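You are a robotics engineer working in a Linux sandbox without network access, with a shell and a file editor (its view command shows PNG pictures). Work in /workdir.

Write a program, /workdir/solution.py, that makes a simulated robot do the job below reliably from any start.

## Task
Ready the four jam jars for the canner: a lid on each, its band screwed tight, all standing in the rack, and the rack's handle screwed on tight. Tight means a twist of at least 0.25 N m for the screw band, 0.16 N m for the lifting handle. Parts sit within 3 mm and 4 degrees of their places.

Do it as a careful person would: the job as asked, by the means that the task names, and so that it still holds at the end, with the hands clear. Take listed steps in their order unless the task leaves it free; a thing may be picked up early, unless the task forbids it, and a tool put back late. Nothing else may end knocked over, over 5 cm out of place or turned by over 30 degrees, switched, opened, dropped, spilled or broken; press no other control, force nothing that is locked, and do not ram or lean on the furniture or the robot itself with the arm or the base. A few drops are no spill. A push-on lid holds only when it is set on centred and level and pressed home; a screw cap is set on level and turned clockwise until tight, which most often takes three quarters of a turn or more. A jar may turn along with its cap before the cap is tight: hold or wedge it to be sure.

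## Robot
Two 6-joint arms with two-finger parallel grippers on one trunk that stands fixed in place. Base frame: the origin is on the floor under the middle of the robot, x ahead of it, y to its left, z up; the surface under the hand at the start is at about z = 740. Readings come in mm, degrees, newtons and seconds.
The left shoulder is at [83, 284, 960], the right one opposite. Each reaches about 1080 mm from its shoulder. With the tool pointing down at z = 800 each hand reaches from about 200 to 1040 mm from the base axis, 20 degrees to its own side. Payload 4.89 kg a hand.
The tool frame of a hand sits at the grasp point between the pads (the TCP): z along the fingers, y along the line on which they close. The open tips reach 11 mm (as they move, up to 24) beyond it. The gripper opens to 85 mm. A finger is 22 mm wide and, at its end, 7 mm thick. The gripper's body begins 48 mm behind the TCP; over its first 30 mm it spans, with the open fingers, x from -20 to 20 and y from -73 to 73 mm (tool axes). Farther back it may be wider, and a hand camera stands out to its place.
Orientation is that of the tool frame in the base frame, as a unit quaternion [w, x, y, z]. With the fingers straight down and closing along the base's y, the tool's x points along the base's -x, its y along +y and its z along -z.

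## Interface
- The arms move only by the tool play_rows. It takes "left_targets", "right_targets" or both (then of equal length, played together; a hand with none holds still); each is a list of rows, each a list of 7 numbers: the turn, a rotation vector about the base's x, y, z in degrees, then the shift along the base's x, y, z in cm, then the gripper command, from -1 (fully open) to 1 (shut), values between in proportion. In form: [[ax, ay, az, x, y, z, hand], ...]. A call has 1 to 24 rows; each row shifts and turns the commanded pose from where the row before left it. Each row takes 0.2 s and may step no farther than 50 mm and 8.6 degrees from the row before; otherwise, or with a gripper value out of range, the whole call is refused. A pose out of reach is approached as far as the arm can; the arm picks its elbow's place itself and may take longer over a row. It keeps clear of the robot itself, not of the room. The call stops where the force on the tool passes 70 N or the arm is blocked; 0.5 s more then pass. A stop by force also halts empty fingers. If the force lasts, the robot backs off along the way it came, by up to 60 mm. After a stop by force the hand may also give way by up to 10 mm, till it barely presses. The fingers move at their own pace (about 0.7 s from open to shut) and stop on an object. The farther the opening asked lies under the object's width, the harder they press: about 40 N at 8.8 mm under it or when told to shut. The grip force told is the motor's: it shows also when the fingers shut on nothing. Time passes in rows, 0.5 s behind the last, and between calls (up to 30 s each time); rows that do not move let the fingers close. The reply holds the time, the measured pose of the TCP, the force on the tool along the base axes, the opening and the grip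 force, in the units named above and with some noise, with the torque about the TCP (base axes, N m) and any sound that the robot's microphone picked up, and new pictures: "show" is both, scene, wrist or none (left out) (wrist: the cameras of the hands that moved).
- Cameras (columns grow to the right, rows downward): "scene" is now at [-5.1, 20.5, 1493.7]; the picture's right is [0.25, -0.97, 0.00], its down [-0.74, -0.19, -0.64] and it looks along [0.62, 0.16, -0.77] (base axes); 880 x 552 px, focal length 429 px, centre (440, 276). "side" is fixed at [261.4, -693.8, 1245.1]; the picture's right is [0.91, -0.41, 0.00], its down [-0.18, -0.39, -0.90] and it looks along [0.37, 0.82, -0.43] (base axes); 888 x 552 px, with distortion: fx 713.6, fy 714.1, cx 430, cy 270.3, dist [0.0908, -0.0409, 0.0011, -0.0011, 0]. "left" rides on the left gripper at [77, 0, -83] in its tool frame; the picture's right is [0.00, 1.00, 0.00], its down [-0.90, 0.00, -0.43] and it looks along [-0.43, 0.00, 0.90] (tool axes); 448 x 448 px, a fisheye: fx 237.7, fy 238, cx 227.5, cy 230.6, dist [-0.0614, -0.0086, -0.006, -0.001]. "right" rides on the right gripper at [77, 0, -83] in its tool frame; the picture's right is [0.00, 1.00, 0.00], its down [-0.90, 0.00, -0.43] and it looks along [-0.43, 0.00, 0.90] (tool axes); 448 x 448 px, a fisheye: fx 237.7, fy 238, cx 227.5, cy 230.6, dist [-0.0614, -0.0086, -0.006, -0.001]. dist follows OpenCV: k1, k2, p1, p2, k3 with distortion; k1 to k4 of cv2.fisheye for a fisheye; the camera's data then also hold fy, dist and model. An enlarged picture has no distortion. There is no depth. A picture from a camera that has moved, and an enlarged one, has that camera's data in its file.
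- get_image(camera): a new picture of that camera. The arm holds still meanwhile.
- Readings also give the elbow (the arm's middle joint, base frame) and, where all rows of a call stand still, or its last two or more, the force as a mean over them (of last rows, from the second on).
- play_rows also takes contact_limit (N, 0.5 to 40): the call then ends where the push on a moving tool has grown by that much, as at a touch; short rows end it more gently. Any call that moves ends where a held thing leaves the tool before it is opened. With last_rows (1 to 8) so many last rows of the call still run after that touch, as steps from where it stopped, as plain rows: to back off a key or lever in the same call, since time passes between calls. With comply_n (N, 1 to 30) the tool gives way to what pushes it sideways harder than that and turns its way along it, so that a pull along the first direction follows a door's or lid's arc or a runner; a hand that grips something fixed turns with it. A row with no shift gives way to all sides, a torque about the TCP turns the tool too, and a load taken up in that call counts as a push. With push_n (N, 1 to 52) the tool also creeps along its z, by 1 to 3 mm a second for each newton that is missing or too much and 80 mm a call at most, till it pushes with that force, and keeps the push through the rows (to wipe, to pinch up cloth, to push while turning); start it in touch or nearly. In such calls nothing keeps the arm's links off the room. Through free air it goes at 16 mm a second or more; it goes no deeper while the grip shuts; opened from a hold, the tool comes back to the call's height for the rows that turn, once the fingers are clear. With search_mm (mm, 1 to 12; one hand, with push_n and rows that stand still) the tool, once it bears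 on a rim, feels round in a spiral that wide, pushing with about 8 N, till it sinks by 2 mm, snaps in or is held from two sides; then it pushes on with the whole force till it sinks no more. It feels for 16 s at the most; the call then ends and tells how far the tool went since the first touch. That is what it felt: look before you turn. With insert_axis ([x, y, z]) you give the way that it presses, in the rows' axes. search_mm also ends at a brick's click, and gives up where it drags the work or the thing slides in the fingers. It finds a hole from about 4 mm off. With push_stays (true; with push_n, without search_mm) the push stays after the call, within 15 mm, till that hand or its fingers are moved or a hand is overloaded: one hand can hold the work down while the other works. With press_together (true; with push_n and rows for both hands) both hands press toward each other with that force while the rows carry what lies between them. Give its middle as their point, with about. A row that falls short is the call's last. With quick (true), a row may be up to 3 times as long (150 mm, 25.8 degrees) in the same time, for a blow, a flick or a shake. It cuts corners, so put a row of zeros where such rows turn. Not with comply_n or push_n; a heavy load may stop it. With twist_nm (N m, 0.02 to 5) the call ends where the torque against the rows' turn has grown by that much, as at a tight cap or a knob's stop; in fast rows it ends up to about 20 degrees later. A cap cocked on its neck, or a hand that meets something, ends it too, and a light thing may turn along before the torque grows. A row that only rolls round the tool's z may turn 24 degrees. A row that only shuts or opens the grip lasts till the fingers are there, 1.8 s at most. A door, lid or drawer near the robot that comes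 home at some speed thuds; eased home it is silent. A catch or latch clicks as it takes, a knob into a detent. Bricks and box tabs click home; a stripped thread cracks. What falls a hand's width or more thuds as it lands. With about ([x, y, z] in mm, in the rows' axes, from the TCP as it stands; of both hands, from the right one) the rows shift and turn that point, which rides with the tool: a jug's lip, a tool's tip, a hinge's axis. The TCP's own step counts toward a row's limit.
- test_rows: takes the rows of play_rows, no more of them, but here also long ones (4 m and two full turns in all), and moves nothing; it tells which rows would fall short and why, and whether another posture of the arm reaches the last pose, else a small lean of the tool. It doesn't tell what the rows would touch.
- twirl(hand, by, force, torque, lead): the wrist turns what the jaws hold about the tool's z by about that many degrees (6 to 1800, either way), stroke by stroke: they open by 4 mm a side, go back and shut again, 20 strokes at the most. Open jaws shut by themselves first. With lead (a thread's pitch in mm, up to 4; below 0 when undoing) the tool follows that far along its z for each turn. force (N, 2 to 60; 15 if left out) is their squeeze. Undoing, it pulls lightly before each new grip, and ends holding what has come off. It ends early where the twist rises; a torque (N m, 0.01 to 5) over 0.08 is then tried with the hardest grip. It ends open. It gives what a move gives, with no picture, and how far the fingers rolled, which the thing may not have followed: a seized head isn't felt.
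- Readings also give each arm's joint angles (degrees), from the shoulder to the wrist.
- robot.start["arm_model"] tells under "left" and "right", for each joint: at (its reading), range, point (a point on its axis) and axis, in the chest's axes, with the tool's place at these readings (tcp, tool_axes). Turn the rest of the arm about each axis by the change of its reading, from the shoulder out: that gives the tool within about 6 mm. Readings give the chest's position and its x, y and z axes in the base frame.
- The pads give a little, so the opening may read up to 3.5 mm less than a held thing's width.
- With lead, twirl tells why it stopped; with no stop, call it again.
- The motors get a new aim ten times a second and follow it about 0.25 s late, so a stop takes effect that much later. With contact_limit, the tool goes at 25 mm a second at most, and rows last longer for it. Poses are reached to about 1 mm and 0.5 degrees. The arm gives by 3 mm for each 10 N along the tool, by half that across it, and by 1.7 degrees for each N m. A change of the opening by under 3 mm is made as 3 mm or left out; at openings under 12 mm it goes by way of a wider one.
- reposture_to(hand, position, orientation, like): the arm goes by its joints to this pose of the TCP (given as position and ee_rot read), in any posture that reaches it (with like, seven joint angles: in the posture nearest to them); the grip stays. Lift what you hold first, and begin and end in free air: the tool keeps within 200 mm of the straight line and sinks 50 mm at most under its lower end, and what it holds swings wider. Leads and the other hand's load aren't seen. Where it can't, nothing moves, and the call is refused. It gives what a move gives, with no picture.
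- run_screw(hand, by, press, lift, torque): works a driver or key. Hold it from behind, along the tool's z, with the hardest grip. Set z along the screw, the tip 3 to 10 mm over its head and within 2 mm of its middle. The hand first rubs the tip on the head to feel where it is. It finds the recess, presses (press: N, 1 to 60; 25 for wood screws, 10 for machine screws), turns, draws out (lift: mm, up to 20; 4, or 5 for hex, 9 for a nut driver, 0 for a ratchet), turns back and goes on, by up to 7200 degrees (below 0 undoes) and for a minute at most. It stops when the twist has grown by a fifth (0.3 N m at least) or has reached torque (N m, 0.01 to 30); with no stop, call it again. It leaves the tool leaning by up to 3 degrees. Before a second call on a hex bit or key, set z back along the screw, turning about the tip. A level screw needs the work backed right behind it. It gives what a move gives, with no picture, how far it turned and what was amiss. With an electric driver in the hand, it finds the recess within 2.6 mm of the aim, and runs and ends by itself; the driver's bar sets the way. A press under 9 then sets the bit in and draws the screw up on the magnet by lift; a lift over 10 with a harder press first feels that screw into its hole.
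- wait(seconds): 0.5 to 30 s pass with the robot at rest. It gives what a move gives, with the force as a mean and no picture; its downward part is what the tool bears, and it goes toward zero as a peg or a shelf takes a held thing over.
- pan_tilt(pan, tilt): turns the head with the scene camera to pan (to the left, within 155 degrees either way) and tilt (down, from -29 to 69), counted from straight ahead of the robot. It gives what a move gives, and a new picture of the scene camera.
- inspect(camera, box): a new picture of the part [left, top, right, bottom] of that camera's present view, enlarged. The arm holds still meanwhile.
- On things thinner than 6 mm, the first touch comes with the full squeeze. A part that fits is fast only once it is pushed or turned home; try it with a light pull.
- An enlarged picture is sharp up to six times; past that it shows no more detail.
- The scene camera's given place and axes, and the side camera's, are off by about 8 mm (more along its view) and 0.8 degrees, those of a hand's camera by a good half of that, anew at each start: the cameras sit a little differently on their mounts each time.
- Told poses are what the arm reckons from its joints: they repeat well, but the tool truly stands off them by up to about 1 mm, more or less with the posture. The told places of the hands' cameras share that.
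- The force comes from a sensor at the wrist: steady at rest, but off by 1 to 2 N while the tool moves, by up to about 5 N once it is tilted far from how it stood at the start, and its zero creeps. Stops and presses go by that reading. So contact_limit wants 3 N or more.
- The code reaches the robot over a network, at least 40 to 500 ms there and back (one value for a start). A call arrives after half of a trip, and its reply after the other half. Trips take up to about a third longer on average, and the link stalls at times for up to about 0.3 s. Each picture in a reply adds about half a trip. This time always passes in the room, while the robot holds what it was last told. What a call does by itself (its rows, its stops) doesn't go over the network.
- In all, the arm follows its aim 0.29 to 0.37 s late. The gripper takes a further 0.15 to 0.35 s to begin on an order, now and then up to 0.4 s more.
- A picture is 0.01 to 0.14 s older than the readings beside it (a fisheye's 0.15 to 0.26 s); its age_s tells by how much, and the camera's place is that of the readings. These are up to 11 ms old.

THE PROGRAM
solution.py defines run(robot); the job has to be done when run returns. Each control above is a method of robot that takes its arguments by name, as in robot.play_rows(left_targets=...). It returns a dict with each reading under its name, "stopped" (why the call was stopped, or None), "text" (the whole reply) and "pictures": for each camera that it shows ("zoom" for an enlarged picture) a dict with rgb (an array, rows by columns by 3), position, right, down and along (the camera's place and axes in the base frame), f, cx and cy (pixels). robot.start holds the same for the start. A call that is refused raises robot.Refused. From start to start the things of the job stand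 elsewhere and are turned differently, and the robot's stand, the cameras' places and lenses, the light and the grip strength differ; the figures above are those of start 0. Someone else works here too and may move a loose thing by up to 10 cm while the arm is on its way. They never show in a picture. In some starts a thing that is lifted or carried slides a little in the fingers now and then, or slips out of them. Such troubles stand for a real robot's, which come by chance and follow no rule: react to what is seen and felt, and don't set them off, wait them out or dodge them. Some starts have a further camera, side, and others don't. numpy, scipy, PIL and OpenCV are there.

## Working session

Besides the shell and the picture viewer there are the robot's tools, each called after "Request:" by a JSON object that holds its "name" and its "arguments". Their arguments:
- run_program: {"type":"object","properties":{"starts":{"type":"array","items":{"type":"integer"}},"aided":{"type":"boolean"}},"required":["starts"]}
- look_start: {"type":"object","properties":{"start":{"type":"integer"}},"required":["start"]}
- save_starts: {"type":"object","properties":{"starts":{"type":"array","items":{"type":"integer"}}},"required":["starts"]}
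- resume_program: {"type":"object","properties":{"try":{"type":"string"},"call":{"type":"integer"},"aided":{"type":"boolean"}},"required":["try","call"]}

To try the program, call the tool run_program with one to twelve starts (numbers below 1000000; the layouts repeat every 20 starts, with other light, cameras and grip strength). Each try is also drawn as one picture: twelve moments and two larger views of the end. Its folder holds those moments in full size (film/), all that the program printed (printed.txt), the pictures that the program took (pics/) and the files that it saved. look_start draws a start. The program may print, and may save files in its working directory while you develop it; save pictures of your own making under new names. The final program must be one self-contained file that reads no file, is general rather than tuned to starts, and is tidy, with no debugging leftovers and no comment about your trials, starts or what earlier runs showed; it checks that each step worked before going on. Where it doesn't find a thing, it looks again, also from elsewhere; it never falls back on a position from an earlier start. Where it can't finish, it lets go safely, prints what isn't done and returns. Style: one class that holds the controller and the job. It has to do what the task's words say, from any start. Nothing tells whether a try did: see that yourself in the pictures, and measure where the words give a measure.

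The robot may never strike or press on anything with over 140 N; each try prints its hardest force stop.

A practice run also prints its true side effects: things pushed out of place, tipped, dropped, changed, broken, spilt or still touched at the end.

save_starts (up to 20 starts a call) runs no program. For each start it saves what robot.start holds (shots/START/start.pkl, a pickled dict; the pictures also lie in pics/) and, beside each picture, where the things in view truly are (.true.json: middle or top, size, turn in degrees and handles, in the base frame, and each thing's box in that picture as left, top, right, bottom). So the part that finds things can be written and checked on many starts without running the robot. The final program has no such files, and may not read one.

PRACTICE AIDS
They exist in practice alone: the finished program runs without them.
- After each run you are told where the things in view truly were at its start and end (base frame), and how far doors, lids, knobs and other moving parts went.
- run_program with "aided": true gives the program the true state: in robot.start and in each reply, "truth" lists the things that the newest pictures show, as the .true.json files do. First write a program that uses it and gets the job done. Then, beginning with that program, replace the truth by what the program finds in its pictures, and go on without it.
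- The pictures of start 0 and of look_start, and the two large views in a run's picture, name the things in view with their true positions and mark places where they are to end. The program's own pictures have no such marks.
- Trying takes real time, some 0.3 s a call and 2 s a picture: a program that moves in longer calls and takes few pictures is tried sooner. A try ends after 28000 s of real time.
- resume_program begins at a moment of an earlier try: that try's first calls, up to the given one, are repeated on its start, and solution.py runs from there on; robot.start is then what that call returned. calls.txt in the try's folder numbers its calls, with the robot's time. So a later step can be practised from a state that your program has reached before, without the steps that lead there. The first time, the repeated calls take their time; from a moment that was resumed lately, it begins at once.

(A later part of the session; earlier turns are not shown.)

```bash
cd /workdir && cat dev/p3.py
```

```text
# ---------------------------------------------------------------- the shapes of the things

# Round things about their middle. Their solids are cylinders along the axis: radius, from, to.
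# Their circles show as edges: radius, height, the way that their outside faces along the axis
# (0 for a hole), how much they count, and whether the thing's colour ends there.
SHAPES = {
    "jar": Record(colour="red", solids=[(23, -41, -34), (27.8, -34, 21), (24.2, 21, 33.5)],
                  circles=[(23, -41, -1, 0.7, 0), (27.8, -34, -1, 1, 1), (27.8, 21, 1, 1, 1), (24.2, 33.5, 1, 1, 1),
                           (24.2, 41, 1, 0.6, 0), (20, 40, 0, 0.4, 0)]),
    "lid": Record(colour="grey", solids=[(24.3, 2, 4.3)], circles=[(24.3, 4.3, 1, 1, 1), (24.3, 2, -1, 1, 1)]),
    "band": Record(colour="gold", solids=[(28.5, -8.5, 4), (27.3, 4, 9)],
                   circles=[(27.3, 9, 1, 1, 1), (28.6, -8.5, -1, 1, 1), (19.4, 9, 0, 1.5, 1), (25.5, -8.5, 0, 1, 0)]),
    "handle": Record(colour="grey", solids=[(15.8, 44, 58.5), (5, -46, 44), (11, -61.5, -46)],
                     circles=[(15.8, 58.5, 1, 1, 1), (15.8, 44, -1, 1, 1), (11, -46, 1, 1, 1), (11, -61.5, -1, 1, 1)]),
    "rack": Record(colour="grey"),
    "post": Record(solids=[(13, -18, -5)]),
}
LID_SEAT, BAND_REST, BAND_SEAT = 41.0, 45.0, 39.0       # heights of their middles over the jar's
RACK_HALF, RACK_PLATE, RING_OFFSET, RING_TOP = 85.0, 8.0, 45.0, 33.0
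HANDLE_REST, HANDLE_SEAT = 85.0, 82.0                   # heights of its middle over the rack's foot


def topped(part, height, colour):
    """The shape of a jar with a lid or a band on top."""
    jar, top = SHAPES["jar"], SHAPES[part]
    return Record(colour=colour, solids=jar.solids + [(r, low + height, high + height) for r, low, high in top.solids],
                  circles=jar.circles[:3] + [(r, z + height, *rest) for r, z, *rest in top.circles[:3]])


SHAPES.update(lidded=topped("lid", LID_SEAT, "red_or_grey"), banded=topped("band", BAND_REST, "red_or_gold"),
              closed=topped("band", BAND_SEAT, "red_or_gold"))
JARS = ("jar", "lidded", "banded", "closed")


def ring_places(rack):
    """The middles of the four jars when they stand in the rack."""
    sides = np.array([rack.axis, np.cross(UP, rack.axis)])
    return rack.centre + RING_OFFSET * np.array([[1, 1], [1, -1], [-1, -1], [-1, 1]]) @ sides + (RACK_PLATE + 41) * UP


def rims(thing, grow=0.0):
    """For each solid of a round thing, points round its two ends."""
    circle = heading(np.arange(0, 360, 22.5))[:, :2] @ np.array(across(thing.axis))
    return [np.vstack([thing.centre + (radius + grow) * circle + z * thing.axis for z in (low - grow, high + grow)])
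            for radius, low, high in SHAPES[thing.kind].solids]


def round_outline(shape, centres, axes, eye):
    """Edge points of round things seen from the eye: places, tangents, outward normals, lengths."""
    towards = eye - centres
    eye_height = np.sum(towards * axes, -1, keepdims=True)
    radial = towards - eye_height * axes
    eye_radius = np.linalg.norm(radial, axis=-1, keepdims=True) + 1e-6
    first = unit(radial + 1e-6 * across(axes)[0])
    frame = np.stack([first, np.cross(axes, first), axes], 1)
    parts = []
    for radius, height, facing, weight, painted in shape.circles:
        count = int(radius * 0.6) + 9
        phi = (np.arange(count) + 0.5) * 2 * np.pi / count + 0 * eye_radius
        cos, sin, one = np.cos(phi), np.sin(phi), np.ones_like(phi)
        outward = (cos, sin, facing * one) if facing else (-cos, -sin, 0 * one)
        parts.append((radius * cos, radius * sin, height * one, -sin, cos, 0 * one, *outward,
                      weight * 2 * np.pi * radius / count * one, painted * one))
    for radius, low, high in shape.solids:
        count = int((high - low) / 8) + 1
        height = low + (np.arange(count) + 0.5) * (high - low) / count + 0 * eye_radius
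        one = np.ones_like(height)
        cos = np.minimum(radius / eye_radius, 1) * one
        for sin in (np.sqrt(1 - cos ** 2), -np.sqrt(1 - cos ** 2)):
            parts.append((radius * cos, radius * sin, height, 0 * one, 0 * one, one, cos, sin, 0 * one,
                          (high - low) / count * (cos < 1), one))
    table = np.concatenate([np.stack(part, -1) for part in parts], 1)
    x, y, z, length = table[..., 0], table[..., 1], table[..., 2], table[..., 9]
    dx, dy, dz = eye_radius - x, -y, eye_height - z + 1e-9
    nearest = -(x * dx + y * dy) / (dx * dx + dy * dy + 1e-9)
    for radius, low, high in shape.solids:
        a, b = (low + 0.05 - z) / dz, (high - 0.05 - z) / dz
        enter, leave = np.maximum(np.minimum(a, b), 0), np.maximum(a, b)
        t = np.clip(nearest, enter, leave)
        length = length * ~((leave > enter) & (np.hypot(x + t * dx, y + t * dy) < radius - 0.02))
    return (centres[:, None] + table[..., :3] @ frame, table[..., 3:6] @ frame, table[..., 6:9] @ frame,
            length, table[..., 10])


def rack_outline(centres, axes, eye):
    """The same for the rack's plate, rings and stud; its centre lies on the table and its axis along a side."""
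    rows = []
    for quarter in range(4):
        out, along = heading(90 * quarter), heading(90 * quarter + 90)
        rows += [[*(RACK_HALF * out + step * along), *along, *out, 10, 1] for step in np.linspace(-78, 78, 16)]
        for middle, radius, height, count in ((RING_OFFSET * (out + along), 30, RING_TOP, 12),
                                              (RING_OFFSET * (out + along), 32.7, RING_TOP, 12), (0, 12, 20, 3)):
            for angle in 90 * quarter + np.arange(count) * (360 if np.any(middle) else 90) / count:
                rows.append([*(middle + radius * heading(angle) + height * UP), *heading(angle + 90), *heading(angle), 6, 0])
    table = np.array(rows)
    frame = np.stack([axes, np.cross(UP, axes), UP + 0 * axes], 1)
    points, tangents, normals = (table[:, i:i + 3] @ frame for i in (0, 3, 6))
    points = points + centres[:, None]
    far_side = (dot(normals, eye - points) < 0) * table[:, 10]
    return points + RACK_PLATE * far_side[..., None] * UP, tangents, normals, table[:, 9], table[:, 10]


def outline(kind, centres, axes, view):
    """A thing's edges in a picture: pixels, outward normals there, their lengths, and the places."""
    if kind == "rack":
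        points, tangents, normals, length, painted = rack_outline(centres, axes, view.place)
    else:
        points, tangents, normals, length, painted = round_outline(SHAPES[kind], centres, axes, view.place)
    pixels = project(view, points)
    step = project(view, points + tangents) - pixels
    sight = unit(points - view.place)
    side = np.cross(tangents, sight)
    sign = np.sign(np.sum(side * normals, -1))[..., None]
    outward = unit(np.stack([step[..., 1], -step[..., 0]], -1)) * sign
    return Record(points=points, pixels=pixels, outward=outward, painted=painted,
                  length=length * np.linalg.norm(side, axis=-1))


# ---------------------------------------------------------------- fitting shapes to pictures

SLIDE = np.eye(6)[:2]
SHIFT = np.eye(6)[:3]
SLIDE_AND_TURN = np.eye(6)[[0, 1, 5]] * [1, 1, 1, 1, 1, 0.6]


def any_way(thing):
    """The five ways in which a round thing can move, as rows of a shift and a turn."""
    turns = np.array(across(thing.axis)) * (1.0 if thing.kind == "handle" else 2.0)
    pivot = thing.axis * (22 if thing.kind in JARS else 0)
    return np.vstack([SHIFT, np.hstack([np.cross(pivot, np.radians(turns)), turns])])


def moved(thing, ways, amounts):
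    """Centres and axes of the thing after these amounts of each way to move."""
    motion = np.atleast_2d(amounts) @ ways
    return thing.centre + motion[:, :3], unit(thing.axis + np.cross(np.radians(motion[:, 3:]), thing.axis))


def pose(kind, centre, axis=UP, score=0.0):
    return Record(kind=kind, centre=np.array(centre, float), axis=unit(axis), score=score)


def pixels_per_mm(view, point):
    return view.focal[0] / np.linalg.norm(point - view.place)


def edge_image(view, colour, blur):
    """Per pixel: the doubled angle of any edge, and the way in which the colour fades."""
    blur = 2 ** (round(2 * np.log2(max(blur, 0.7))) / 2)
    if (colour, blur) not in view.edges:
        inner = cv2.erode(view.free, np.ones((5, 5)))
        tones = cv2.GaussianBlur(view.tones, (0, 0), max(0.3, 0.3 * blur))
        gx, gy = (cv2.Sobel(tones, -1, *d) / 8 for d in ((1, 0), (0, 1)))
        floor = (0.035 / max(1, 0.4 * blur)) ** 2
        norm = inner / ((gx * gx + gy * gy).sum(2) + floor)
        paint = cv2.GaussianBlur(view.colours[colour], (0, 0), 0.7)
        planes = [(gx * gx - gy * gy).sum(2) * norm, 2 * (gx * gy).sum(2) * norm]
        planes += [-cv2.Sobel(paint, -1, *d) / 8 * inner * 2.5 * np.hypot(blur, 1) for d in ((1, 0), (0, 1))]
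        view.edges[colour, blur] = cv2.GaussianBlur(np.dstack(planes).astype(np.float32), (0, 0), blur)
    return view.edges[colour, blur]


def likeness(kind, centres, axes, views, blur):
    """How well each pose matches the edges and the colour in the views, at a blur given in mm."""
    total = 0.0
    for view in views:
        line = outline(kind, centres, axes, view)
        found = sample(edge_image(view, SHAPES[kind].colour, blur * pixels_per_mm(view, centres[0])), line.pixels)
        nx, ny = line.outward[..., 0], line.outward[..., 1]
        edge = (nx * nx - ny * ny) * found[..., 0] + 2 * nx * ny * found[..., 1]
        paint = nx * found[..., 2] + ny * found[..., 3]
        total = total + np.sum(line.length * (edge + line.painted * paint), 1) / np.sqrt(line.length.sum(1) * 300)
    return total / len(views)


def search(thing, views, ways, spread, finest=0.8):
    """The best pose near a guess, by drawing poses from an ever narrower cloud."""
    random = np.random.default_rng(0)
    count = 40 + 24 * len(ways)
    while True:
        blur = max(0.45 * spread, finest)
        amounts = random.normal(0, spread, (count, len(ways)))
        amounts[0] = 0
        scores = likeness(thing.kind, *moved(thing, ways, amounts), views, blur)
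        best = np.argsort(-scores)[:count // 16]
        (centre,), (axis,) = moved(thing, ways, np.average(amounts[best], 0, np.arange(len(best), 0, -1) ** 2))
        thing = pose(thing.kind, centre, axis, scores[best[0]])
        spread *= 0.72
        if spread < finest:
            return thing


def measure(thing, view, reach):
    """For each visible point of the outline, the sharpest edge within reach and its weight."""
    line = outline(thing.kind, thing.centre[None], thing.axis[None], view)
    pixels, normal, length, points = line.pixels[0], line.outward[0], line.length[0], line.points[0]
    use = (length > 0) & (sample(view.free, pixels) > 0.99)
    if not use.any():
        return None
    pixels, normal, scale = pixels[use], normal[use], pixels_per_mm(view, thing.centre)
    offsets = np.linspace(-1.3, 1.3, 21) * max(reach * scale, 1.5)
    sideways = normal[:, None, ::-1] * [1, -1] * max(1.0, scale)
    line = pixels[:, None] + offsets[:, None] * normal[:, None]
    strip = sum(sample(view.smooth, line + k * sideways) for k in (-1, 0, 1)) / 3
    change = np.linalg.norm(np.gradient(strip, offsets, axis=1), axis=-1)
    change *= (sample(view.free, line) > 0.99) / (strip.mean((1, 2))[:, None] + 30)
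    peak = 1 + np.argmax((change * np.exp(-0.5 * np.linspace(-1.2, 1.2, 21) ** 2))[:, 1:-1], 1)
    before, at, after = (change[np.arange(len(peak)), peak + k] for k in (-1, 0, 1))
    bend = np.minimum(before - 2 * at + after, -1e-9)
    gap = offsets[peak] + np.clip((before - after) / (2 * bend), -1.5, 1.5) * (offsets[1] - offsets[0])
    full = length[use] * min(scale, 3)
    return Record(view=view, arms=points[use] - thing.centre, normal=normal, scale=scale, full=full.sum(),
                  target=pixels + gap[:, None] * normal,
                  weight=full * ramp(at - np.percentile(change, 25, axis=1), 0.012, 0.06))


def gaps(edges, points):
    """How far (mm) the measured edges lie outside these points."""
    return np.sum((edges.target - project(edges.view, points)) * edges.normal, -1) / edges.scale


def snap(thing, views, ways, reaches=(2.5, 1.5, 1.0)):
    """Polish a pose by pulling its outline onto the edges; its score is the share that fits."""
    steps = 0.1 * np.vstack([np.zeros(6), ways])[:, None]
    for reach in reaches:
        found = [edges for edges in (measure(thing, view, reach) for view in views) if edges]
        if not found:
            return pose(thing.kind, thing.centre, thing.axis)
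        table = np.hstack([gaps(e, thing.centre + e.arms + steps[..., :3] + np.cross(np.radians(steps[..., 3:]), e.arms))
                           for e in found])
        gap, slope, weight = table[0], 10 * (table[0] - table[1:]), np.concatenate([e.weight for e in found])
        amounts = np.zeros(len(ways))
        for _ in range(6):
            trust = weight / (1 + ((gap - amounts @ slope) / (0.5 * reach)) ** 2)
            amounts = np.linalg.solve((slope * trust) @ slope.T + 0.5 * np.eye(len(ways)), slope @ (trust * gap))
        (centre,), (axis,) = moved(thing, ways, amounts)
        thing = pose(thing.kind, centre, axis, trust.sum() / sum(e.full for e in found))
    return thing


def sees(view, point, radius):
    """The share of a level disc about the point that the view shows."""
    return sample(view.free, project(view, point + radius * heading(np.arange(0, 360, 30)))).mean()


def lid_edges(lid, views):
    """The edges of a level lid in each of the views that show it whole."""
    found = [(search(search(lid, [view], SLIDE, 7, 2), [view], SHIFT, 3), view) for view in views
             if sees(view, lid.centre, 30) > 0.99 and np.linalg.norm(lid.centre - view.place) < 450]
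    edges = [measure(snap(fit, [view], SHIFT), view, 1.2) for fit, view in found if fit.score > 0.6]
    return Record(centre=lid.centre, edges=[e for e in edges if e])


def calibrate(lids):
    """The turn and shift of a hand camera on its mount with which its views agree on the lids."""
    def errors(x):
        misses = [x[:3] / 0.5, x[3:6] / [4, 4, 8], x[6:7], x[7:] / 20]
        for lid, slide in zip(lids, x[7:].reshape(-1, 2) @ np.eye(3)[:2]):
            for e in lid.edges:
                mount(e.view, x[:6])
                misses.append((gaps(e, lid.centre + slide + e.arms) - x[6] / e.scale) * np.sqrt(e.weight / 30) / 0.3)
        return np.concatenate(misses)

    return least_squares(errors, np.zeros(7 + 2 * len(lids)), loss="soft_l1", f_scale=0.7).x[:6]


def locate(thing, views):
    """A thing's exact pose from near views; its score tells how well it matches them."""
    if thing.kind == "rack":
        best, ways = search(thing, views, SLIDE_AND_TURN, 4, 0.6), SLIDE_AND_TURN
    else:
        best = search(thing, views, any_way(thing), 4, 0.5)
        ways = any_way(best)
        if angle_between(best.axis, UP) < 25:
            level = search(pose(thing.kind, thing.centre), views, SHIFT, 4, 0.5)
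            if level.score > best.score - 0.1:
                best, ways = snap(level, views, SHIFT, (1.5, 1.0)), SHIFT
                best.score = level.score
                rest = rest_height(best)
                if abs(rest - best.centre[2]) < 4:
                    sight = best.centre - views[0].place
                    best.centre, ways = best.centre + sight * (rest - best.centre[2]) / sight[2], SLIDE
    fit = snap(best, views, ways, (1.5, 1.0, 0.7))
    return pose(thing.kind, fit.centre, fit.axis, best.score)


def lowest(kind, axis):
    """How far below its middle a round thing reaches with this axis."""
    solids = SHAPES[kind].solids + [(20, -5, 2)] * (kind == "lid")
    return max(radius * np.hypot(*axis[:2]) - height * axis[2] for radius, *ends in solids for height in ends)


def rest_height(thing):
    """The nearest height at which a level thing can rest: on the table, a board, a post or the rack."""
    supports = {"lid": (0, BOARD, 21), "closed": (0, RACK_PLATE)}.get(thing.kind, (0, BOARD))
    heights = TABLE + lowest(thing.kind, UP) + np.array(supports)
    return heights[np.argmin(np.abs(heights - thing.centre[2]))]
```

```bash
cd /workdir && cat dev/p4.py dev/p5.py
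```

```text
# ---------------------------------------------------------------- finding things

CELL = 4.0                          # side of a cell of the maps of the table
ROOM = (np.array([100.0, -750.0]), np.array([1400.0, 1000.0]))
LEAST_SCORE = dict(rack=0.7, closed=0.7, banded=0.7, lidded=0.8, jar=0.75, lid=0.9, band=0.65, handle=0.55)


def grid(z=TABLE):
    xs, ys = (np.arange(low, high, CELL) for low, high in zip(*ROOM))
    return np.stack([*np.meshgrid(xs, ys, indexing="ij"), np.full((len(xs), len(ys)), z)], -1)


def look_up(plane, points):
    """A map's values under these points."""
    cells = np.clip(np.round((points[..., :2] - ROOM[0]) / CELL).astype(int), 0, np.array(plane.shape) - 1)
    return plane[cells[..., 0], cells[..., 1]]


def ring_mean(plane, inner, outer):
    """The mean of a map over a ring about each cell."""
    steps = np.arange(-int(outer / CELL), int(outer / CELL) + 1) * CELL
    radius = np.hypot(*np.meshgrid(steps, steps))
    kernel = ((radius >= inner) & (radius <= outer)).astype(np.float32)
    return cv2.filter2D(plane.astype(np.float32), -1, kernel / kernel.sum(), borderType=cv2.BORDER_REPLICATE)


def peaks(score, least, spacing):
    """The cells at which the score is highest within the spacing, best first."""
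    top = (score >= ndimage.maximum_filter(score, 2 * int(spacing / CELL) + 1)) & (score > least)
    return sorted(zip(*np.nonzero(top)), key=lambda cell: -score[cell])


def rectangles(plane, size, rim, yaws, least):
    """Rectangles that are brighter in a map than what lies round them: cell, yaw and score of each."""
    steps = np.arange(-1, 1.001, 1 / int(0.75 * max(size) / CELL + 5)) * int(0.75 * max(size) / CELL + 5) * CELL
    offsets = np.stack(np.meshgrid(steps, steps, indexing="ij"), -1)
    scores = []
    for yaw in yaws:
        depth = np.min(np.array(size) / 2 - np.abs(offsets @ turn(UP * yaw)[:2, :2]), -1)
        inside, outside = ((depth > 0) & (depth < rim)), ((depth < 0) & (depth > -16))
        kernel = inside / inside.sum() - outside / outside.sum()
        scores.append(cv2.filter2D(plane.astype(np.float32), -1, kernel, borderType=cv2.BORDER_REPLICATE))
    best, which = np.max(scores, 0), np.argmax(scores, 0)
    return [(cell, yaws[which[cell]], best[cell]) for cell in peaks(best, least, 0.7 * min(size))]


def best_views(views, point, radius, count):
    """The nearest of the views that show most of what is round the point."""
    worth = [sees(view, point, radius) ** 2 * pixels_per_mm(view, point) for view in views]
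    return [views[i] for i in np.argsort(worth)[::-1][:count] if worth[i] > 0.3 * max(worth)]


def sightings(kind, views):
    """Places where the views' colours hint at a thing of this kind, best first."""
    def share(colour, height):
        return vote(views, colour, grid(TABLE + height))

    if kind == "rack":
        found = rectangles(share("grey", 8), (2 * RACK_HALF,) * 2, 60, np.arange(0, 90, 5), 0.35)
        return [pose(kind, grid()[cell], heading(yaw), score) for cell, yaw, score in found]
    if kind in JARS:
        red = share("red", 40) if kind == "jar" else np.maximum(share("red", 28), share("white", 86))
        layers = {40: ring_mean(red, 0, 24) - 1.2 * ring_mean(red, 52, 64)}
    elif kind == "band":
        gold = share("gold", 22)
        layers = {17: ring_mean(gold, 19, 29) - 0.3 * ring_mean(gold, 0, 10) - ring_mean(gold, 38, 48)}
    elif kind == "lid":
        layers = {height - 5: ring_mean(share("white", height), 0, 20) - ring_mean(share("grey", height), 30, 40)
                  for height in (14, 31)}
    else:
        darks = {height: share("dark", height) for height in (24, 110)}
        layers = {height: ring_mean(dark, 0, 12) - ring_mean(dark, 24, 34) for height, dark in darks.items()}
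    found = [pose(kind, grid(TABLE + height)[cell], UP, score[cell])
             for height, score in layers.items() for cell in peaks(score, 0.17, 24)]
    return sorted(found, key=lambda thing: -thing.score)


def lids_on_posts(views):
    """Roughly where the lids lie on their posts, for cameras that are not calibrated yet."""
    lids = []
    for hint in sightings("lid", views):
        if hint.centre[2] > TABLE + 20 and hint.score > 0.4:
            lids.append(hint)
    return lids[:4]


def attitudes(hint):
    """The ways in which a thing that was sighted might stand, lean or lie."""
    kind = hint.kind
    tilts = {"jar": (0, 17, 35, 60, 90), "closed": (0, 17, 35, 60, 90), "band": (0, 15, 180),
             "handle": (0,) if hint.centre[2] > TABLE + 60 else (75, 88, 100, 112)}.get(kind, (0,))
    guesses = []
    for tilt in tilts:
        count = int(1 + (36 if kind == "handle" else 18) * np.sin(np.radians(tilt)) + 4 * (0 < tilt < 180))
        for azimuth in np.arange(count) * 360 / count:
            axis = np.sin(np.radians(tilt)) * heading(azimuth) + np.cos(np.radians(tilt)) * UP
            centre = hint.centre + axis * {"lid": 0, "band": 0, "handle": -51}.get(kind, 5)
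            if kind not in ("lid", "handle"):
                centre[2] = TABLE + BOARD / 2 + lowest(kind, axis)
            guesses.append(pose(kind, centre, axis))
    return guesses


def recognise(hint, views, as_it_is=0):
    """The pose that best explains a sighting."""
    views = best_views(views, hint.centre, 90 if hint.kind == "rack" else 40, 5)
    if not views:
        return pose(hint.kind, hint.centre, hint.axis)
    if hint.kind == "rack":
        return search(hint, views, SLIDE_AND_TURN, 5)
    if as_it_is:
        return search(hint, views, any_way(hint), as_it_is)
    guesses = attitudes(hint)
    shifts = np.random.default_rng(0).normal(0, 5, (12, 3)) * [1, 1, 0.6]
    for guess in guesses:
        scores = likeness(guess.kind, guess.centre + shifts, guess.axis + 0 * shifts, views, 3.0)
        guess.centre, guess.score = guess.centre + shifts[np.argmax(scores)], scores.max()
    chosen = []
    for guess in sorted(guesses, key=lambda thing: -thing.score):
        if len(chosen) < 3 and all(angle_between(guess.axis, other.axis) > 30 for other in chosen):
            chosen.append(guess)
    if not any(guess is guesses[0] for guess in chosen):
        chosen.append(guesses[0])
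    return max((search(guess, views, any_way(guess), 5) for guess in chosen), key=lambda thing: thing.score)


def identify(views, room, wanted, known):
    """The wanted numbers of things of each kind, from the views and from where they were last seen."""
    found = []

    def taken(thing, others):
        return any(distance_to(other, thing.centre) < 4 for other in others
                   if other.kind == thing.kind or other.kind in JARS and thing.kind != "rack")

    for kind, count in wanted.items():
        options = [recognise(thing, views, as_it_is=3) for thing in known if thing.kind == kind]
        for option in options:
            option.score += 0.1
        hints = [hint for hint in sightings(kind, views) if look_up(room.table, hint.centre)] if count else []
        tries = count + (5 if kind == "handle" else 2)
        for hint in hints:
            if tries and not taken(hint, found + [option for option in options if option.score > 1.1]):
                options.append(recognise(hint, views))
                tries -= 1
        for option in sorted(options, key=lambda thing: -thing.score):
            if count and option.score > LEAST_SCORE[kind] and not taken(option, found):
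                found.append(option)
                count -= 1
    return found


def map_room(views):
    """Where the table is bare, and how high the boards, the walls and the standing card are."""
    cells = grid()
    wood = vote(views, "wood", cells)
    labels, _ = ndimage.label(ndimage.distance_transform_edt(ring_mean(wood, 0, 6) > 0.6) * CELL > 20)
    core = labels == 1 + np.argmax(np.bincount(labels.ravel())[1:])
    grown = ndimage.distance_transform_edt(~np.pad(core, 40)) * CELL < 150
    table = ndimage.distance_transform_edt(grown)[40:-40, 40:-40] * CELL > 130
    height = np.where(table, TABLE, 0.0)
    pale = vote(views, "pale", cells + BOARD * UP)
    pale = np.where(wood > 0.6, pale, np.median(pale[core]) + 0.15)
    bare = table & (wood > 0.6)
    for cell, yaw, _ in rectangles(pale, (320, 345), 16, np.arange(0, 180, 3), 0.1)[:2]:
        depth = np.min([160, 172.5] - np.abs((cells - cells[cell])[..., :2] @ turn(UP * yaw)[:2, :2]), -1)
        height[depth > 0] = TABLE + BOARD
        bare &= np.abs(depth) > 3
    # What is not table and has table before it, seen from the robot, is a wall or a leaning card.
    grey = vote(views, "grey", cells) > 0.4
    behind = ~table & (np.cumsum(table, 0) > 0)
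    beside = ~table & ~table.any(0) & (grey.sum(0) > 25)
    back = np.percentile([len(column) - np.argmax(column[::-1]) for column in table.T if column.any()], 75)
    depth = np.cumsum(behind, 0) * CELL
    height = np.where(behind, TABLE + 1.5 * depth, height)
    height[behind & (np.arange(len(cells)) > back)[:, None] | beside] = 2000
    coarse = ndimage.maximum_filter(height, 3)[::3, ::3]
    levels = TABLE + 3 * CELL * np.arange(70)
    space = ndimage.distance_transform_edt((coarse[..., None] < levels) | (coarse[..., None] <= TABLE + BOARD))
    return Record(table=table, bare=bare, floor=ndimage.maximum_filter(np.clip(height, TABLE, TABLE + BOARD), 3),
                  space=((space - 0.5) * 3 * CELL).astype(np.float32))


# ---------------------------------------------------------------- the arms and the space round them

LINK = 56.0                         # radius of the balls that cover an arm


def shoulder(hand):
    return np.array([60.0, 420.0 * SIDE[hand], 960.0])


def posture(hand, tool):
    """For poses of the tool: the wrist's roll, the least angle to a joint's limit, and points along the arm."""
    side, base, x, z = SIDE[hand], shoulder(hand), tool.axes[..., 0], tool.axes[..., 2]
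    wrist = tool.place - 242 * z
    swing = np.degrees(np.arctan2(wrist[..., 1] - base[1], wrist[..., 0] - base[0])
                       + side * np.arcsin(134 / np.maximum(level_distance(wrist, base), 135)))
    ahead, inward = heading(swing), heading(swing - 90 * side)
    link = side * unit(np.cross(inward, z))
    knuckle = wrist - 100 * link
    out, up = dot(knuckle - base, ahead), knuckle[..., 2] - base[2]
    fold = np.arccos(np.clip((out ** 2 + up ** 2 - 425 ** 2 - 392 ** 2) / (2 * 425 * 392), -1, 1))
    lift = np.arctan2(out, up) - np.arctan2(392 * np.sin(fold), 425 + 392 * np.cos(fold))
    elbow = base + 425 * (np.sin(lift)[..., None] * ahead + np.cos(lift)[..., None] * UP)
    fold, lift = np.degrees(fold), np.degrees(lift)
    pitch = (lift + fold + 166 - np.degrees(np.arctan2(dot(link, ahead), link[..., 2]))) % 360 - 76
    bend = angle_between(z, inward)
    roll = side * np.degrees(np.arctan2(dot(np.cross(link, x), z), -dot(link, x)))
    margin = np.min([fold - 12, 150 - fold, lift + 85, 102 - lift, pitch + 56, 263 - pitch,
                     bend - 12, 168 - bend, 170 - np.abs(roll)], 0)
    end = knuckle - 127 * inward
    points = [elbow + share * (end - elbow) for share in np.linspace(1, 0, 8)]
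    points += [elbow + 134 * inward, (end + knuckle) / 2, knuckle, (knuckle + wrist) / 2, wrist, wrist + 40 * z]
    return Record(roll=roll, margin=margin, points=np.stack(points, -2))


def hull(*widths):
    """Points that cover the hand at these openings, each with the room that it wants: rows of x, y, z, room."""
    boxes = gripper_boxes(max(widths))
    parts = [(box, 9, 0) for box in boxes[[0, 3]]] + [(box, 13, 0) for box in boxes[[1, 4]]]
    parts += [(box, 9, 0) for box in gripper_boxes(min(widths))[[0, 3]]]
    parts += [(box, 20, 4) for box in boxes[[2, 5, 6, 8, 9, 10]]]
    rows = [[*point, room] for box, spacing, room in parts for point in box_points(box, spacing)]
    return np.array(rows + [[0, 0, z, 43] for z in (-115, -140, -165)])


def beyond(*excess):
    """The distance to a box from how far a point lies beyond its faces; below zero inside."""
    return np.linalg.norm(np.maximum(excess, 0), axis=0) + np.minimum(np.max(excess, 0), 0)


def distance_to(thing, points):
    offset = points - thing.centre
    if thing.kind == "rack":
        x, y, z = np.moveaxis(np.abs(offset @ np.array([thing.axis, np.cross(UP, thing.axis), UP]).T), -1, 0)
        return np.min([beyond(x - RACK_HALF, y - RACK_HALF, z - RACK_PLATE), beyond(np.hypot(x, y) - 12, z - 21),
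                       beyond(np.abs(np.hypot(x - RING_OFFSET, y - RING_OFFSET) - 31.5) - 2, z - RING_TOP),
                       beyond(np.hypot(x, y) - 4, z - RING_TOP)], 0)
    height = offset @ thing.axis
    radial = np.linalg.norm(offset - height[..., None] * thing.axis, axis=-1)
    solids = SHAPES[thing.kind].solids + [(24.5, 33, 41)] * (thing.kind == "jar")
    return np.min([beyond(radial - radius, low - height, height - high) for radius, low, high in solids], 0)


def clearance(hand, tools, points, room, things, other):
    """For a row of tool poses, how far the hull's points and the arm keep from everything (-50 out of reach)."""
    arm = posture(hand, tools)
    result, reached = np.full(len(tools.place), -50.0), arm.margin > -4
    if not reached.any():
        return result
    links = arm.points[reached]
    wants = np.concatenate([points[:, 3], np.full(links.shape[1], LINK)])
    body = tools.place[reached, None] + points[:, :3] @ tools.axes[reached].transpose(0, 2, 1)
    body = np.concatenate([body, links], 1)
    cells = (body - [*ROOM[0], TABLE]) / (3 * CELL)
    gap = ndimage.map_coordinates(room.space, np.moveaxis(cells, -1, 0), order=1, mode="nearest").astype(float)
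    for thing in things:
        near = level_distance(body, thing.centre) < (220 if thing.kind == "rack" else 160)
        near &= body[..., 2] < thing.centre[2] + 170
        gap[near] = np.minimum(gap[near], distance_to(thing, body[near]))
    # The other hand and its arm, and the hand's own forearm.
    near = np.linalg.norm(body - other.place, axis=-1) < 330
    local = (body[near] - other.place) @ other.axes
    for low, high in gripper_boxes(72):
        gap[near] = np.minimum(gap[near], beyond(*np.maximum(low - local, local - high).T))
    for ball in posture(OTHER[hand], other).points:
        gap = np.minimum(gap, np.linalg.norm(body - ball, axis=-1) - LINK)
    for ball in np.moveaxis(links[:, :5], 1, 0):
        own = np.linalg.norm(body[:, :len(points) - 3] - ball[:, None], axis=-1) - 44
        gap[:, :len(points) - 3] = np.minimum(gap[:, :len(points) - 3], own)
    # The table's height is known well, so that a little room over it counts for more.
    over = body[..., 2] - look_up(room.floor, body)
    result[reached] = np.minimum(gap - wants, 3 * (over - wants)).min(1)
    return result


def blend(start, goal, step, long_way=False):
    """The poses from one to another, a row apart; what is upright in the hand at both ends stays so."""
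    change = goal.axes @ start.axes.T
    yaw = wrap(2 * np.degrees(np.arctan2(*Rotation.from_matrix(change).as_quat()[2:])))
    tilt = turn_vector(turn(-yaw * UP) @ change)
    yaw -= 360 * np.sign(yaw) * long_way
    count = int(1 + max(np.linalg.norm(goal.place - start.place) / step, np.hypot(yaw, np.linalg.norm(tilt)) / 8.2))
    shares = np.arange(1, count + 1)[:, None] / count
    return frame(start.place + shares * (goal.place - start.place), turn(shares * yaw * UP) @ turn(shares * tilt) @ start.axes)


def joined(*paths):
    return frame(np.concatenate([path.place.reshape(-1, 3) for path in paths]),
                 np.concatenate([path.axes.reshape(-1, 3, 3) for path in paths]))


def one_of(tools, index):
    return frame(tools.place[index], tools.axes[index])


def routes(hand, start, goal):
    """Ways from one pose to another, the lowest and straightest first."""
    upright = [frame(end.place, align(end.axes[:, 2], -UP) @ end.axes) for end in (start, goal)]
    for pull, straighten in ((0, False), (0, True), (70, False), (70, True)):
        for height in (0, 840, 870, 900, 940, 990, 1050):
            if 0 < height < min(start.place[2], goal.place[2]) + 10:
                continue
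            ends = []
            for end in upright if straighten else (start, goal):
                inward = unit((shoulder(hand) + [400, 0, 0] - end.place) * [1, 1, 0])
                ends.append(shifted(end, max(height - end.place[2], 0) * UP + pull * inward))
            for long_way in (False, True):
                legs = [(start, ends[0], 25, False), (*ends, 40, long_way), (ends[1], goal, 14, False)]
                yield joined(start, *(blend(*leg) for leg in legs if np.abs(leg[0].place - leg[1].place).max() > 0.1
                                      or np.abs(leg[0].axes - leg[1].axes).max() > 0.002))


# ---------------------------------------------------------------- ways to take hold of things

# A grip closes on this width at a height on the thing's axis, with the fingertips that much deeper.
# The tool leans away from the axis by one of the leans, and comes in along its z from a way back.
def grip_kind(width, height, depth, back, leans, shut=0):
    return Record(width=width, height=height, depth=depth, back=back, leans=np.array(leans, float), shut=shut)


HOLD = grip_kind(56, 6, 7, 60, (81, 72))
GRIPS = {
    "jar": [grip_kind(56, 8, 12, 62, (0, 15, -15, 30, -30, 45, -45, 60, 70, -70, 90, -90, 110, -110, 125, -125))],
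    "lidded": [grip_kind(56, 8, 12, 66, (0, 15, 30, 45, 60))],
    "banded": [HOLD],
    "closed": [grip_kind(57, 37, 6, 28, (0, 12, -12, 25, -25)), grip_kind(56, 0, 10, 62, (60, 70, 90, -90, 110, -110))],
    "lid": [grip_kind(48.6, 3, 4, 16, (0, 8, -8, 16, -16), shut=41)],
    "band": [grip_kind(57, 2, depth, 24, (0, 10, -10, 20, -20, 32, -32)) for depth in (7, 3)],
    "handle": [grip_kind(32, 52, 10, 30, (0,))] + [grip_kind(10, height, 6, 34, (45, 55, 65, 90, -90))
                                                    for height in (10, -12, 24)],
}
ROLLS = np.arange(0, 360, 15)


def grasps(thing, grip, leans, rolls):
    """The poses of the tool in this grip, for each lean and each roll about the thing's axis."""
    lean, roll = (a.reshape(-1, 1) for a in np.meshgrid(np.radians(leans), np.radians(rolls), indexing="ij"))
    first, second = across(thing.axis)
    radial = np.cos(roll) * first + np.sin(roll) * second
    z = np.sin(lean) * radial - np.cos(lean) * thing.axis
    x = np.cos(lean) * radial + np.sin(lean) * thing.axis
    place = thing.centre + grip.height * thing.axis + (grip.depth - tip_reach(grip.width)) * z
    return frame(place, np.stack([x, np.cross(z, x), z], -1))


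def parking(hand):
    return frame([390, 400 * SIDE[hand], 1010], DOWN)


def rate(hand, thing, grip, room, things):
    """The grasps of a thing and their worth, by lean and roll; below zero they can't be made."""
    tools = grasps(thing, grip, grip.leans, ROLLS)
    z, points = tools.axes[..., 2], hull(grip.width, grip.width + 14)
    margin = np.min([posture(hand, shifted(tools, step)).margin for step in (0, -grip.back * z, 35 * UP)], 0)
    gap = np.where((margin > 0) & (z[:, 2] < -0.15), 15.0, -50.0)
    for share in (0, 0.5, 1):
        good = gap > 0
        gap[good] = np.minimum(gap[good], clearance(hand, one_of(shifted(tools, -share * grip.back * z), good), points,
                                                    room, things, parking(OTHER[hand])))
    eye = tools.place + tools.axes @ [77, 0, -190]
    sight = thing.centre + np.linspace(0.1, 0.5, 7)[:, None, None] * (eye - thing.centre)
    sight = np.min([distance_to(other, sight).min(0) for other in things if other.kind != "rack"] + [35 + 0 * gap], 0)
    worth = (20 + gap + 0.2 * np.minimum(margin, 20) + 0.1 * sight + 6 * -z[:, 2]
             - 14 * np.abs(tools.axes[:, 2, 1]) - 0.03 * np.repeat(np.abs(grip.leans), len(ROLLS)))
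    return tools, np.where(gap > 1.5, worth, -100).reshape(len(grip.leans), -1)


def widest_sweep(hand, thing, grip, room, things, other):
    """The pose from which the hand can turn a thing farthest clockwise, and how far."""
    tools = grasps(thing, grip, [0], np.arange(720, 0, -5))
    free = clearance(hand, one_of(tools, slice(72)), hull(grip.width, grip.width + 12), room, things, other) > 2.5
    runs, count = ndimage.label(np.tile(free, 2) & (posture(hand, tools).margin > 0))
    if not count:
        return None, 0
    run = np.nonzero(runs == 1 + np.argmax(np.bincount(runs)[1:]))[0]
    return one_of(tools, run[0]), 5 * (min(len(run), 60) - 1)


def plan_hold(jar, room, things):
    """How one hand can hold a standing jar from the side while the other turns its band."""
    options = []
    for hand in HANDS:
        tools, worth = rate(hand, jar, HOLD, room, things)
        for index in np.nonzero((worth.ravel() > 0) & (tools.axes[:, 1, 2] * SIDE[hand] < -0.6))[0]:
            tool = one_of(tools, index)
            _, sweep = widest_sweep(OTHER[hand], pose("band", jar.centre + (BAND_REST - 3) * UP), GRIPS["band"][0],
                                    room, things, tool)
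            ease = min(posture(hand, shifted(tool, -125 * tool.axes[:, 2])).margin, 10)
            if sweep >= 70:
                options.append(Record(hand=hand, tool=tool, lean=HOLD.leans[index // len(ROLLS)],
                                      roll=ROLLS[index % len(ROLLS)], sweep=sweep,
                                      worth=worth.ravel()[index] + 0.05 * sweep + 0.3 * ease))
    return max(options, key=lambda option: option.worth, default=None)


def free_spots(room, things):
    """Bare places on the table that both hands reach, the roomiest first and well apart."""
    cells = grid()
    space = np.minimum(ndimage.distance_transform_edt(room.table) * CELL + 40,
                       ndimage.distance_transform_edt(room.bare) * CELL + 70)
    for thing in things:
        space = np.minimum(space, level_distance(cells, thing.centre) - 80 * (thing.kind == "rack"))
    for hand in HANDS:
        space[posture(hand, frame(cells + 110 * UP, down(0))).margin < 8] = 0
    score = np.where(space > 105, np.minimum(space, 150) - 0.05 * (cells[..., 0] + np.abs(cells[..., 1])), 0)
    spots = []
    while score.max() > 0 and len(spots) < 12:
        spots.append(cells[np.unravel_index(np.argmax(score), score.shape)])
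        score[level_distance(cells, spots[-1]) < 45] = 0
    return spots
```

```bash
cd /workdir && cat runs/012_start0/printed.txt | cut -c1-220
```

```text
  71 #41 calib right [0.23, -0.11, -0.15, 6.04, 0.4, 5.6]
 101 #57 calib left [0.66, -0.33, -0.25, -2.97, -0.99, -3.24]
 101 #57 stock missing [] 
     rack[680.   75.5 740. ] t0 s1.55
     jar[749.7 423.6 788. ] t3 s1.55
     jar[723.6 550.7 788.8] t5 s1.55
     jar[477.9 579.1 788.8] t3 s1.36
     jar[490.2 264.2 788.2] t3 s1.25
     lid[ 530.4 -224.7  764.2] t6 s1.51
     lid[ 530.2 -134.2  767. ] t7 s1.49
     lid[ 620.7 -224.   765.8] t1 s1.49
     lid[ 620.4 -133.9  766.9] t1 s1.48
     band[554.1 417.4 759.3] t1 s1.66
     band[685.7 220.3 756.4] t15 s1.48
     band[ 704.5 -183.5  760.4] t4 s1.46
     band[ 452.8 -172.9  756. ] t16 s1.36
     handle[ 685.5 -303.2  807.5] t1 s0.98
 101 #57 TO_STATION 
 125 #59   look l jar[491.  266.3 790. ] t0 s1.13 d [0.8 2.1 1.8] n1  ERR[0.  0.3 0. ]/t0
 139 #66   grip l w 55.0 tilt 0 off [-0.6  0.1  0.1] F [0.0, -0.4, -0.4]
 150 #71   lower l jar 0.2 F [-0.7, -0.4, -2.6] touch
 156 #75   look l jar[303.8  -2.2 781. ] t0 s1.27 d [-0.2 -0.2  0. ] n1  ERR[ 0.8 -0.2  0. ]/t0
 156 #75 PUT_ON lid
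 168 #78   look r lid[ 620.2 -134.1  766. ] t0 s1.40 d [-0.2 -0.2 -0.9] n1  ERR[-1.8  0.9  0. ]/t0
 180 #85   grip r w 48.0 tilt 0 off [ 0.4  0.1 -0.1] F [-0.2, 0.0, -0.2]
 185 #88   look r jar[302.1  -1.  781. ] t0 s1.46 d [-1.6  1.2  0. ] n1  ERR[-0.9  1.   0. ]/t0
 185 #89   load r lid fit [-5.6 -0.   6.7] 8.8deg s0.56 used  ERR[-1.  -0.8  0.4]/t0
 192 #92   lower r lid -2.3 F [-1.3, -0.8, -0.1] NO TOUCH
 199 #98   look r lid[300.   -2.6 824.7] t6 s1.40 d [-2.1 -1.6  2.7] n2  ERR[-1.   0.4 -0.3]/t7
 199 #98 PUT_ON lid
 205 #102   look r lid[300.3  -2.3 824.5] t6 s1.39 d [ 0.2  0.3 -0.3] n2  ERR[-0.7  0.7 -0.5]/t7
 213 #106   grip r w 48.3 tilt 6 off [ 0.1  0.2 -0.2] F [-0.5, -0.5, -0.2]
 217 #109   look r jar[301.9  -1.1 781. ] t0 s1.47 d [-0.2 -0.2  0. ] n1  ERR[-1.1  0.9  0. ]/t0
 217 #110   load r lid fit [-6.   0.   8.4] 8.4deg s0.49 used  ERR[-0.1 -1.  -1.1]/t6
 225 #114   lower r lid -1.6 F [-1.2, -0.7, 0.0] NO TOUCH
 232 #120   look r lid[297.1  -3.  825. ] t11 s1.37 d [-4.8 -1.9  3. ] n2  ERR[-1.9  1.  -1. ]/t12
 232 #120 PUT_ON lid
 238 #124   look r lid[297.4  -3.1 824.6] t10 s1.42 d [ 0.3 -0.  -0.5] n2  ERR[-1.6  0.9 -1.4]/t12
 247 #129   grip r w 48.3 tilt 10 off [ 0.5 -0.1 -0.2] F [-0.9, -0.3, 0.4]
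 251 #132   look r jar[302.   -1.4 781. ] t0 s1.50 d [ 0.1 -0.2  0. ] n1  ERR[-1.   0.6  0. ]/t0
 251 #133   load r lid fit [-4.4 -0.   5.9] 7.9deg s0.54 used  ERR[-0.3 -0.6 -1.8]/t2
 259 #137   lower r lid -1.9 F [-1.4, -0.8, -0.5] NO TOUCH
 264 #141   look r lid[302.4  -0.6 821.8] t0 s1.44 d [ 0.4  0.7 -0.2] n1  ERR[-1.6  1.4 -0.2]/t0
 264 #141 PUT_ON band
 275 #144   look l band[555.5 417.5 757.5] t0 s1.56 d [ 1.5  0.1 -1.8] n1  ERR[ 1.5 -0.5 -0.5]/t0
 286 #150   grip l w 56.3 tilt 0 off [-0.1 -0.3  0.3] F [-0.5, -0.4, 0.2]
 292 #153   look l lidded[304.  -2. 781.] t0 s1.45 d [ 2.  -0.7  0. ] n1  ERR[ 1. -0.  0.]/t0
 292 #154   load l band fit [-0.5 -0.  -1.2] 0.2deg s0.71 used  ERR[ 0.  -0.7 -0.7]/t0
 301 #158   lower l band 0.4 F [-0.3, -0.4, 0.7] touch
 306 #162   look l band[304.   -0.7 825.6] t0 s1.63 d [-0.1  1.4 -0.4] n1  ERR[ 1.  -0.7 -0.4]/t0
 306 #162 TIGHTEN 
 313 #164   look l banded[303.2  -1.2 781. ] t0 s1.19 d [-0.8  0.8  0. ] n1  ERR[ 0.2 -1.2  0. ]/t0
 326 #171   grip l w 56.0 tilt 81 off [-0.   1.4  0.1] F [1.5, -3.3, 2.2]
 334 #174   look r band[300.1   0.6 824.6] t0 s1.66 d [-3.1  1.9 -1.4] n1  ERR[-1.9  0.6 -1.4]/t0
 346 #181   grip r w 56.3 tilt 0 off [ 1.   0.6 -0.1] F [0.7, -2.6, 0.1]
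 356 #183     turn -295 roll 129 M 0.0 p [300.6   0.1 836.2] F [9.0, -2.1, 10.6] 
 377 #190     turn -295 roll 85 M -0.27 p [301.7   0.7 833.8] F [1.7, -1.2, -0.9] stop
 378 #191     turn -4 roll 88 M 0.43 p [301.6   0.6 833.5] F [-1.1, -3.3, 7.4] 
 380 #192     turn -2 roll 89 M 0.42 p [301.5   0.8 833.4] F [-1.6, -1.8, 10.4] 
 381 #193     turn -2 roll 91 M 0.72 p [301.5   0.9 833.3] F [-0.7, -3.0, 8.4] 
 387 #197   look r band[299.4   2.2 819.9] t0 s1.70 d [-0.7  1.6 -0.1] n1  ERR[-1.6  1.2 -0.1]/t0
 392 #199 TO_RACK 
 401 #202   look l closed[301.9   1.  781. ] t0 s1.64 d [ 2.5 -1.3  0. ] n1  ERR[ 0.9 -0.   0. ]/t0
 414 #209   grip l w 57.0 tilt 0 off [-0.8  0.  -0. ] F [-1.3, -0.4, 2.6]
 420 #212   look l rack[684.2  73.2 740. ] t0 s2.05 d [ 4.2 -2.2  0. ] n1  ERR[1.2 0.2 0. ]/t0
 420 #213   load l closed fit [ 0.7 -0.  -1.9] 0.7deg s0.69 used  ERR[ 0.8 -0.2  0.3]/t0
 430 #217   lower l closed 2.1 F [-0.5, -0.7, -2.1] touch
 435 #221   look l closed[731.1 117.9 789. ] t0 s1.74 d [1.3 0.3 0. ] n1  ERR[ 1.1 -0.1  0. ]/t0
 435 #221 TO_STATION 
 442 #223   look l jar[479.5 578.3 790. ] t0 s1.22 d [ 1.5 -0.7  1.2] n1  ERR[ 0.5 -0.7  0. ]/t0
 448 #225   look l jar[479.9 578.5 790. ] t0 s1.40 d [0.5 0.1 0. ] n1  ERR[ 0.9 -0.5  0. ]/t0
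 459 #230   grip l w 56.0 tilt 15 off [ 0.   0.6 -0.6] F [-0.8, -0.4, 0.2]
 472 #235   lower l jar 0.2 F [-1.1, 0.5, -2.3] touch
 477 #239   look l jar[304.9  -1.8 781. ] t0 s1.52 d [0.9 0.2 0. ] n1  ERR[-0.1 -0.8  0. ]/t0
 477 #239 PUT_ON lid
 487 #242   look r lid[ 530.6 -134.1  766. ] t0 s1.39 d [ 0.4  0.1 -1. ] n1  ERR[-1.4  0.9  0. ]/t0
 498 #248   grip r w 48.3 tilt 0 off [-0.2  0.4  0.6] F [-0.1, 0.2, -0.3]
 502 #250    STOP stopped in row 8 (right hand): the held thing left the tool; the commanded pose is now the measured one
 502 #250 RAISED [('step', 1511), ('put_on', 1408), ('bring', 1329), ('hover', 1050), ('travel', 1038), ('follow', 984), ('play', 974)] ['lid[ 530.6 -134.1  766. ] t0 s1.39']
Trouble: the lid slipped out of the right hand
 556 #278 stock missing [] 
     rack[680.4  75.6 740. ] t0 s1.51
     closed[726.5 123.7 790.5] t7 s1.42
     jar[723.9 550.6 788.3] t4 s1.68
     jar[749.8 424.1 787.8] t1 s1.67
     jar[303.3  -2.6 780.5] t1 s1.33
     lid[ 530.6 -224.8  765.4] t5 s1.62
     lid[ 620.9 -224.3  765.2] t5 s1.59
     lid[382.3 -19.8 738.1] t10 s0.90
     band[685.9 220.5 756.5] t15 s1.57
     band[ 704.8 -183.6  760.4] t4 s1.55
     band[ 452.5 -173.2  755.9] t18 s1.46
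     handle[ 685.7 -303.4  807.7] t0 s1.05
 556 #278 PUT_ON lid
 580 #280   look r lid[ 530.7 -224.   766. ] t0 s1.36 d [0.1 0.8 0.6] n1  ERR[-1.3  1.   0. ]/t0
 592 #287   grip r w 48.3 tilt 0 off [-0.5 -0.3  0.6] F [0.0, 0.0, 0.1]
 597 #290   look r jar[303.4  -0.6 781. ] t0 s1.48 d [0.1 2.1 0.5] n1  ERR[-0.6  0.4  0. ]/t0
 597 #291   load r lid fit [-3.9 -0.   5.1] 7.0deg s0.58 used  ERR[0.1 0.  0.5]/t1
 605 #295   lower r lid -2.3 F [-0.1, 0.1, 1.0] NO TOUCH
 612 #301   look r lid[302.3  -2.6 824.7] t5 s1.36 d [-1.  -2.1  2.7] n2  ERR[-1.7  1.4 -0.3]/t7
 612 #301 PUT_ON band
 620 #303   look r band[ 705.  -183.6  757.5] t0 s1.52 d [ 0.1 -0.  -2.9] n1  ERR[-1.   1.4 -0.5]/t0
 633 #310   grip r w 57.0 tilt 0 off [ 0.4  0.  -0.3] F [-0.7, 0.1, 0.1]
 639 #313   look r lidded[304.1   1.  781.3] t5 s1.21 d [0.7 1.6 0.3] n1  ERR[0.1 2.  0.3]/t0
 639 #314   load r band fit [-5.3  0.   4.8] 3.7deg s0.44 used  ERR[ 0.2 -0.3 -0.4]/t0
 644 #316   lower r band 2.6 F [-0.4, -0.4, -0.7] touch
 649 #320   look r band[302.1  -0.6 824. ] t0 s1.62 d [-2.  -1.6 -2.3] n1  ERR[-0.9  1.4 -2. ]/t0
 649 #320 PUT_ON band
 653 #322   look r band[301.7  -1.  825.2] t0 s1.59 d [-0.3 -0.4  1.2] n1  ERR[-1.3  1.  -0.8]/t0
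 663 #327   grip r w 57.0 tilt 0 off [-0.6 -0.4 -0.2] F [0.1, -0.2, -0.4]
 666 #330   look r lidded[300.   -0.9 781. ] t0 s1.33 d [-4.  -1.9 -0.3] n1  ERR[-2.   1.1  0. ]/t0
 666 #331   load r band fit [-4.7  0.   2.7] 3.4deg s0.50 used  ERR[-0.1  0.3 -2. ]/t1
 673 #334   lower r band 6.2 F [0.3, -0.4, 0.4] touch
 678 #338   look r band[290.2  -9.9 823.3] t0 s1.17 d [-9.9 -9.  -2.7] n2  ERR[-3.8 -1.  -3.7]/t34
 678 #338 PUT_ON band
 685 #342   look r band[292.9  -7.6 826.1] t34 s1.40 d [2.7 2.3 2.8] n2  ERR[-1.1  1.4 -0.9]/t34
 695 #347   grip r w 57.0 tilt 2 off [ 0.1 -0.2  0.3] F [0.5, -0.2, -0.5]
 699 #350   look r lidded[295.8  -7.3 780.3] t12 s1.12 d [-4.  -5.7 -0.6] n2  ERR[-5.9 -4.6 -0.6]/t0
 699 #350 RAISED [('step', 1509), ('put_on', 1408), ('bring', 1332)] ['lidded[296.1  -6.6 780.4] t11 s1.17', 'lidded[295.8  -7.3 780.3] t12 s1.12']
Trouble: the jar does not stand upright
Trouble: there is no room to put the band down
Trouble: there is no room to put the band down
Trouble: there is no room to put the band down
Trouble: there is no room to put the band down
Trouble: there is no room to put the band down
Trouble: there is no room to put the band down
Trouble: there is no room to put the band down
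Trouble: there is no room to put the band down
Trouble: there is no room to put the band down
Trouble: there is no room to put the band down
Trouble: there is no room to put the band down
Not done: a jar has no lid; a jar has no lid; a jar has no band; only 1 of the jars stand closed in the rack; the handle is not screwed on
real 599 s, cpu 79, clock 723
```

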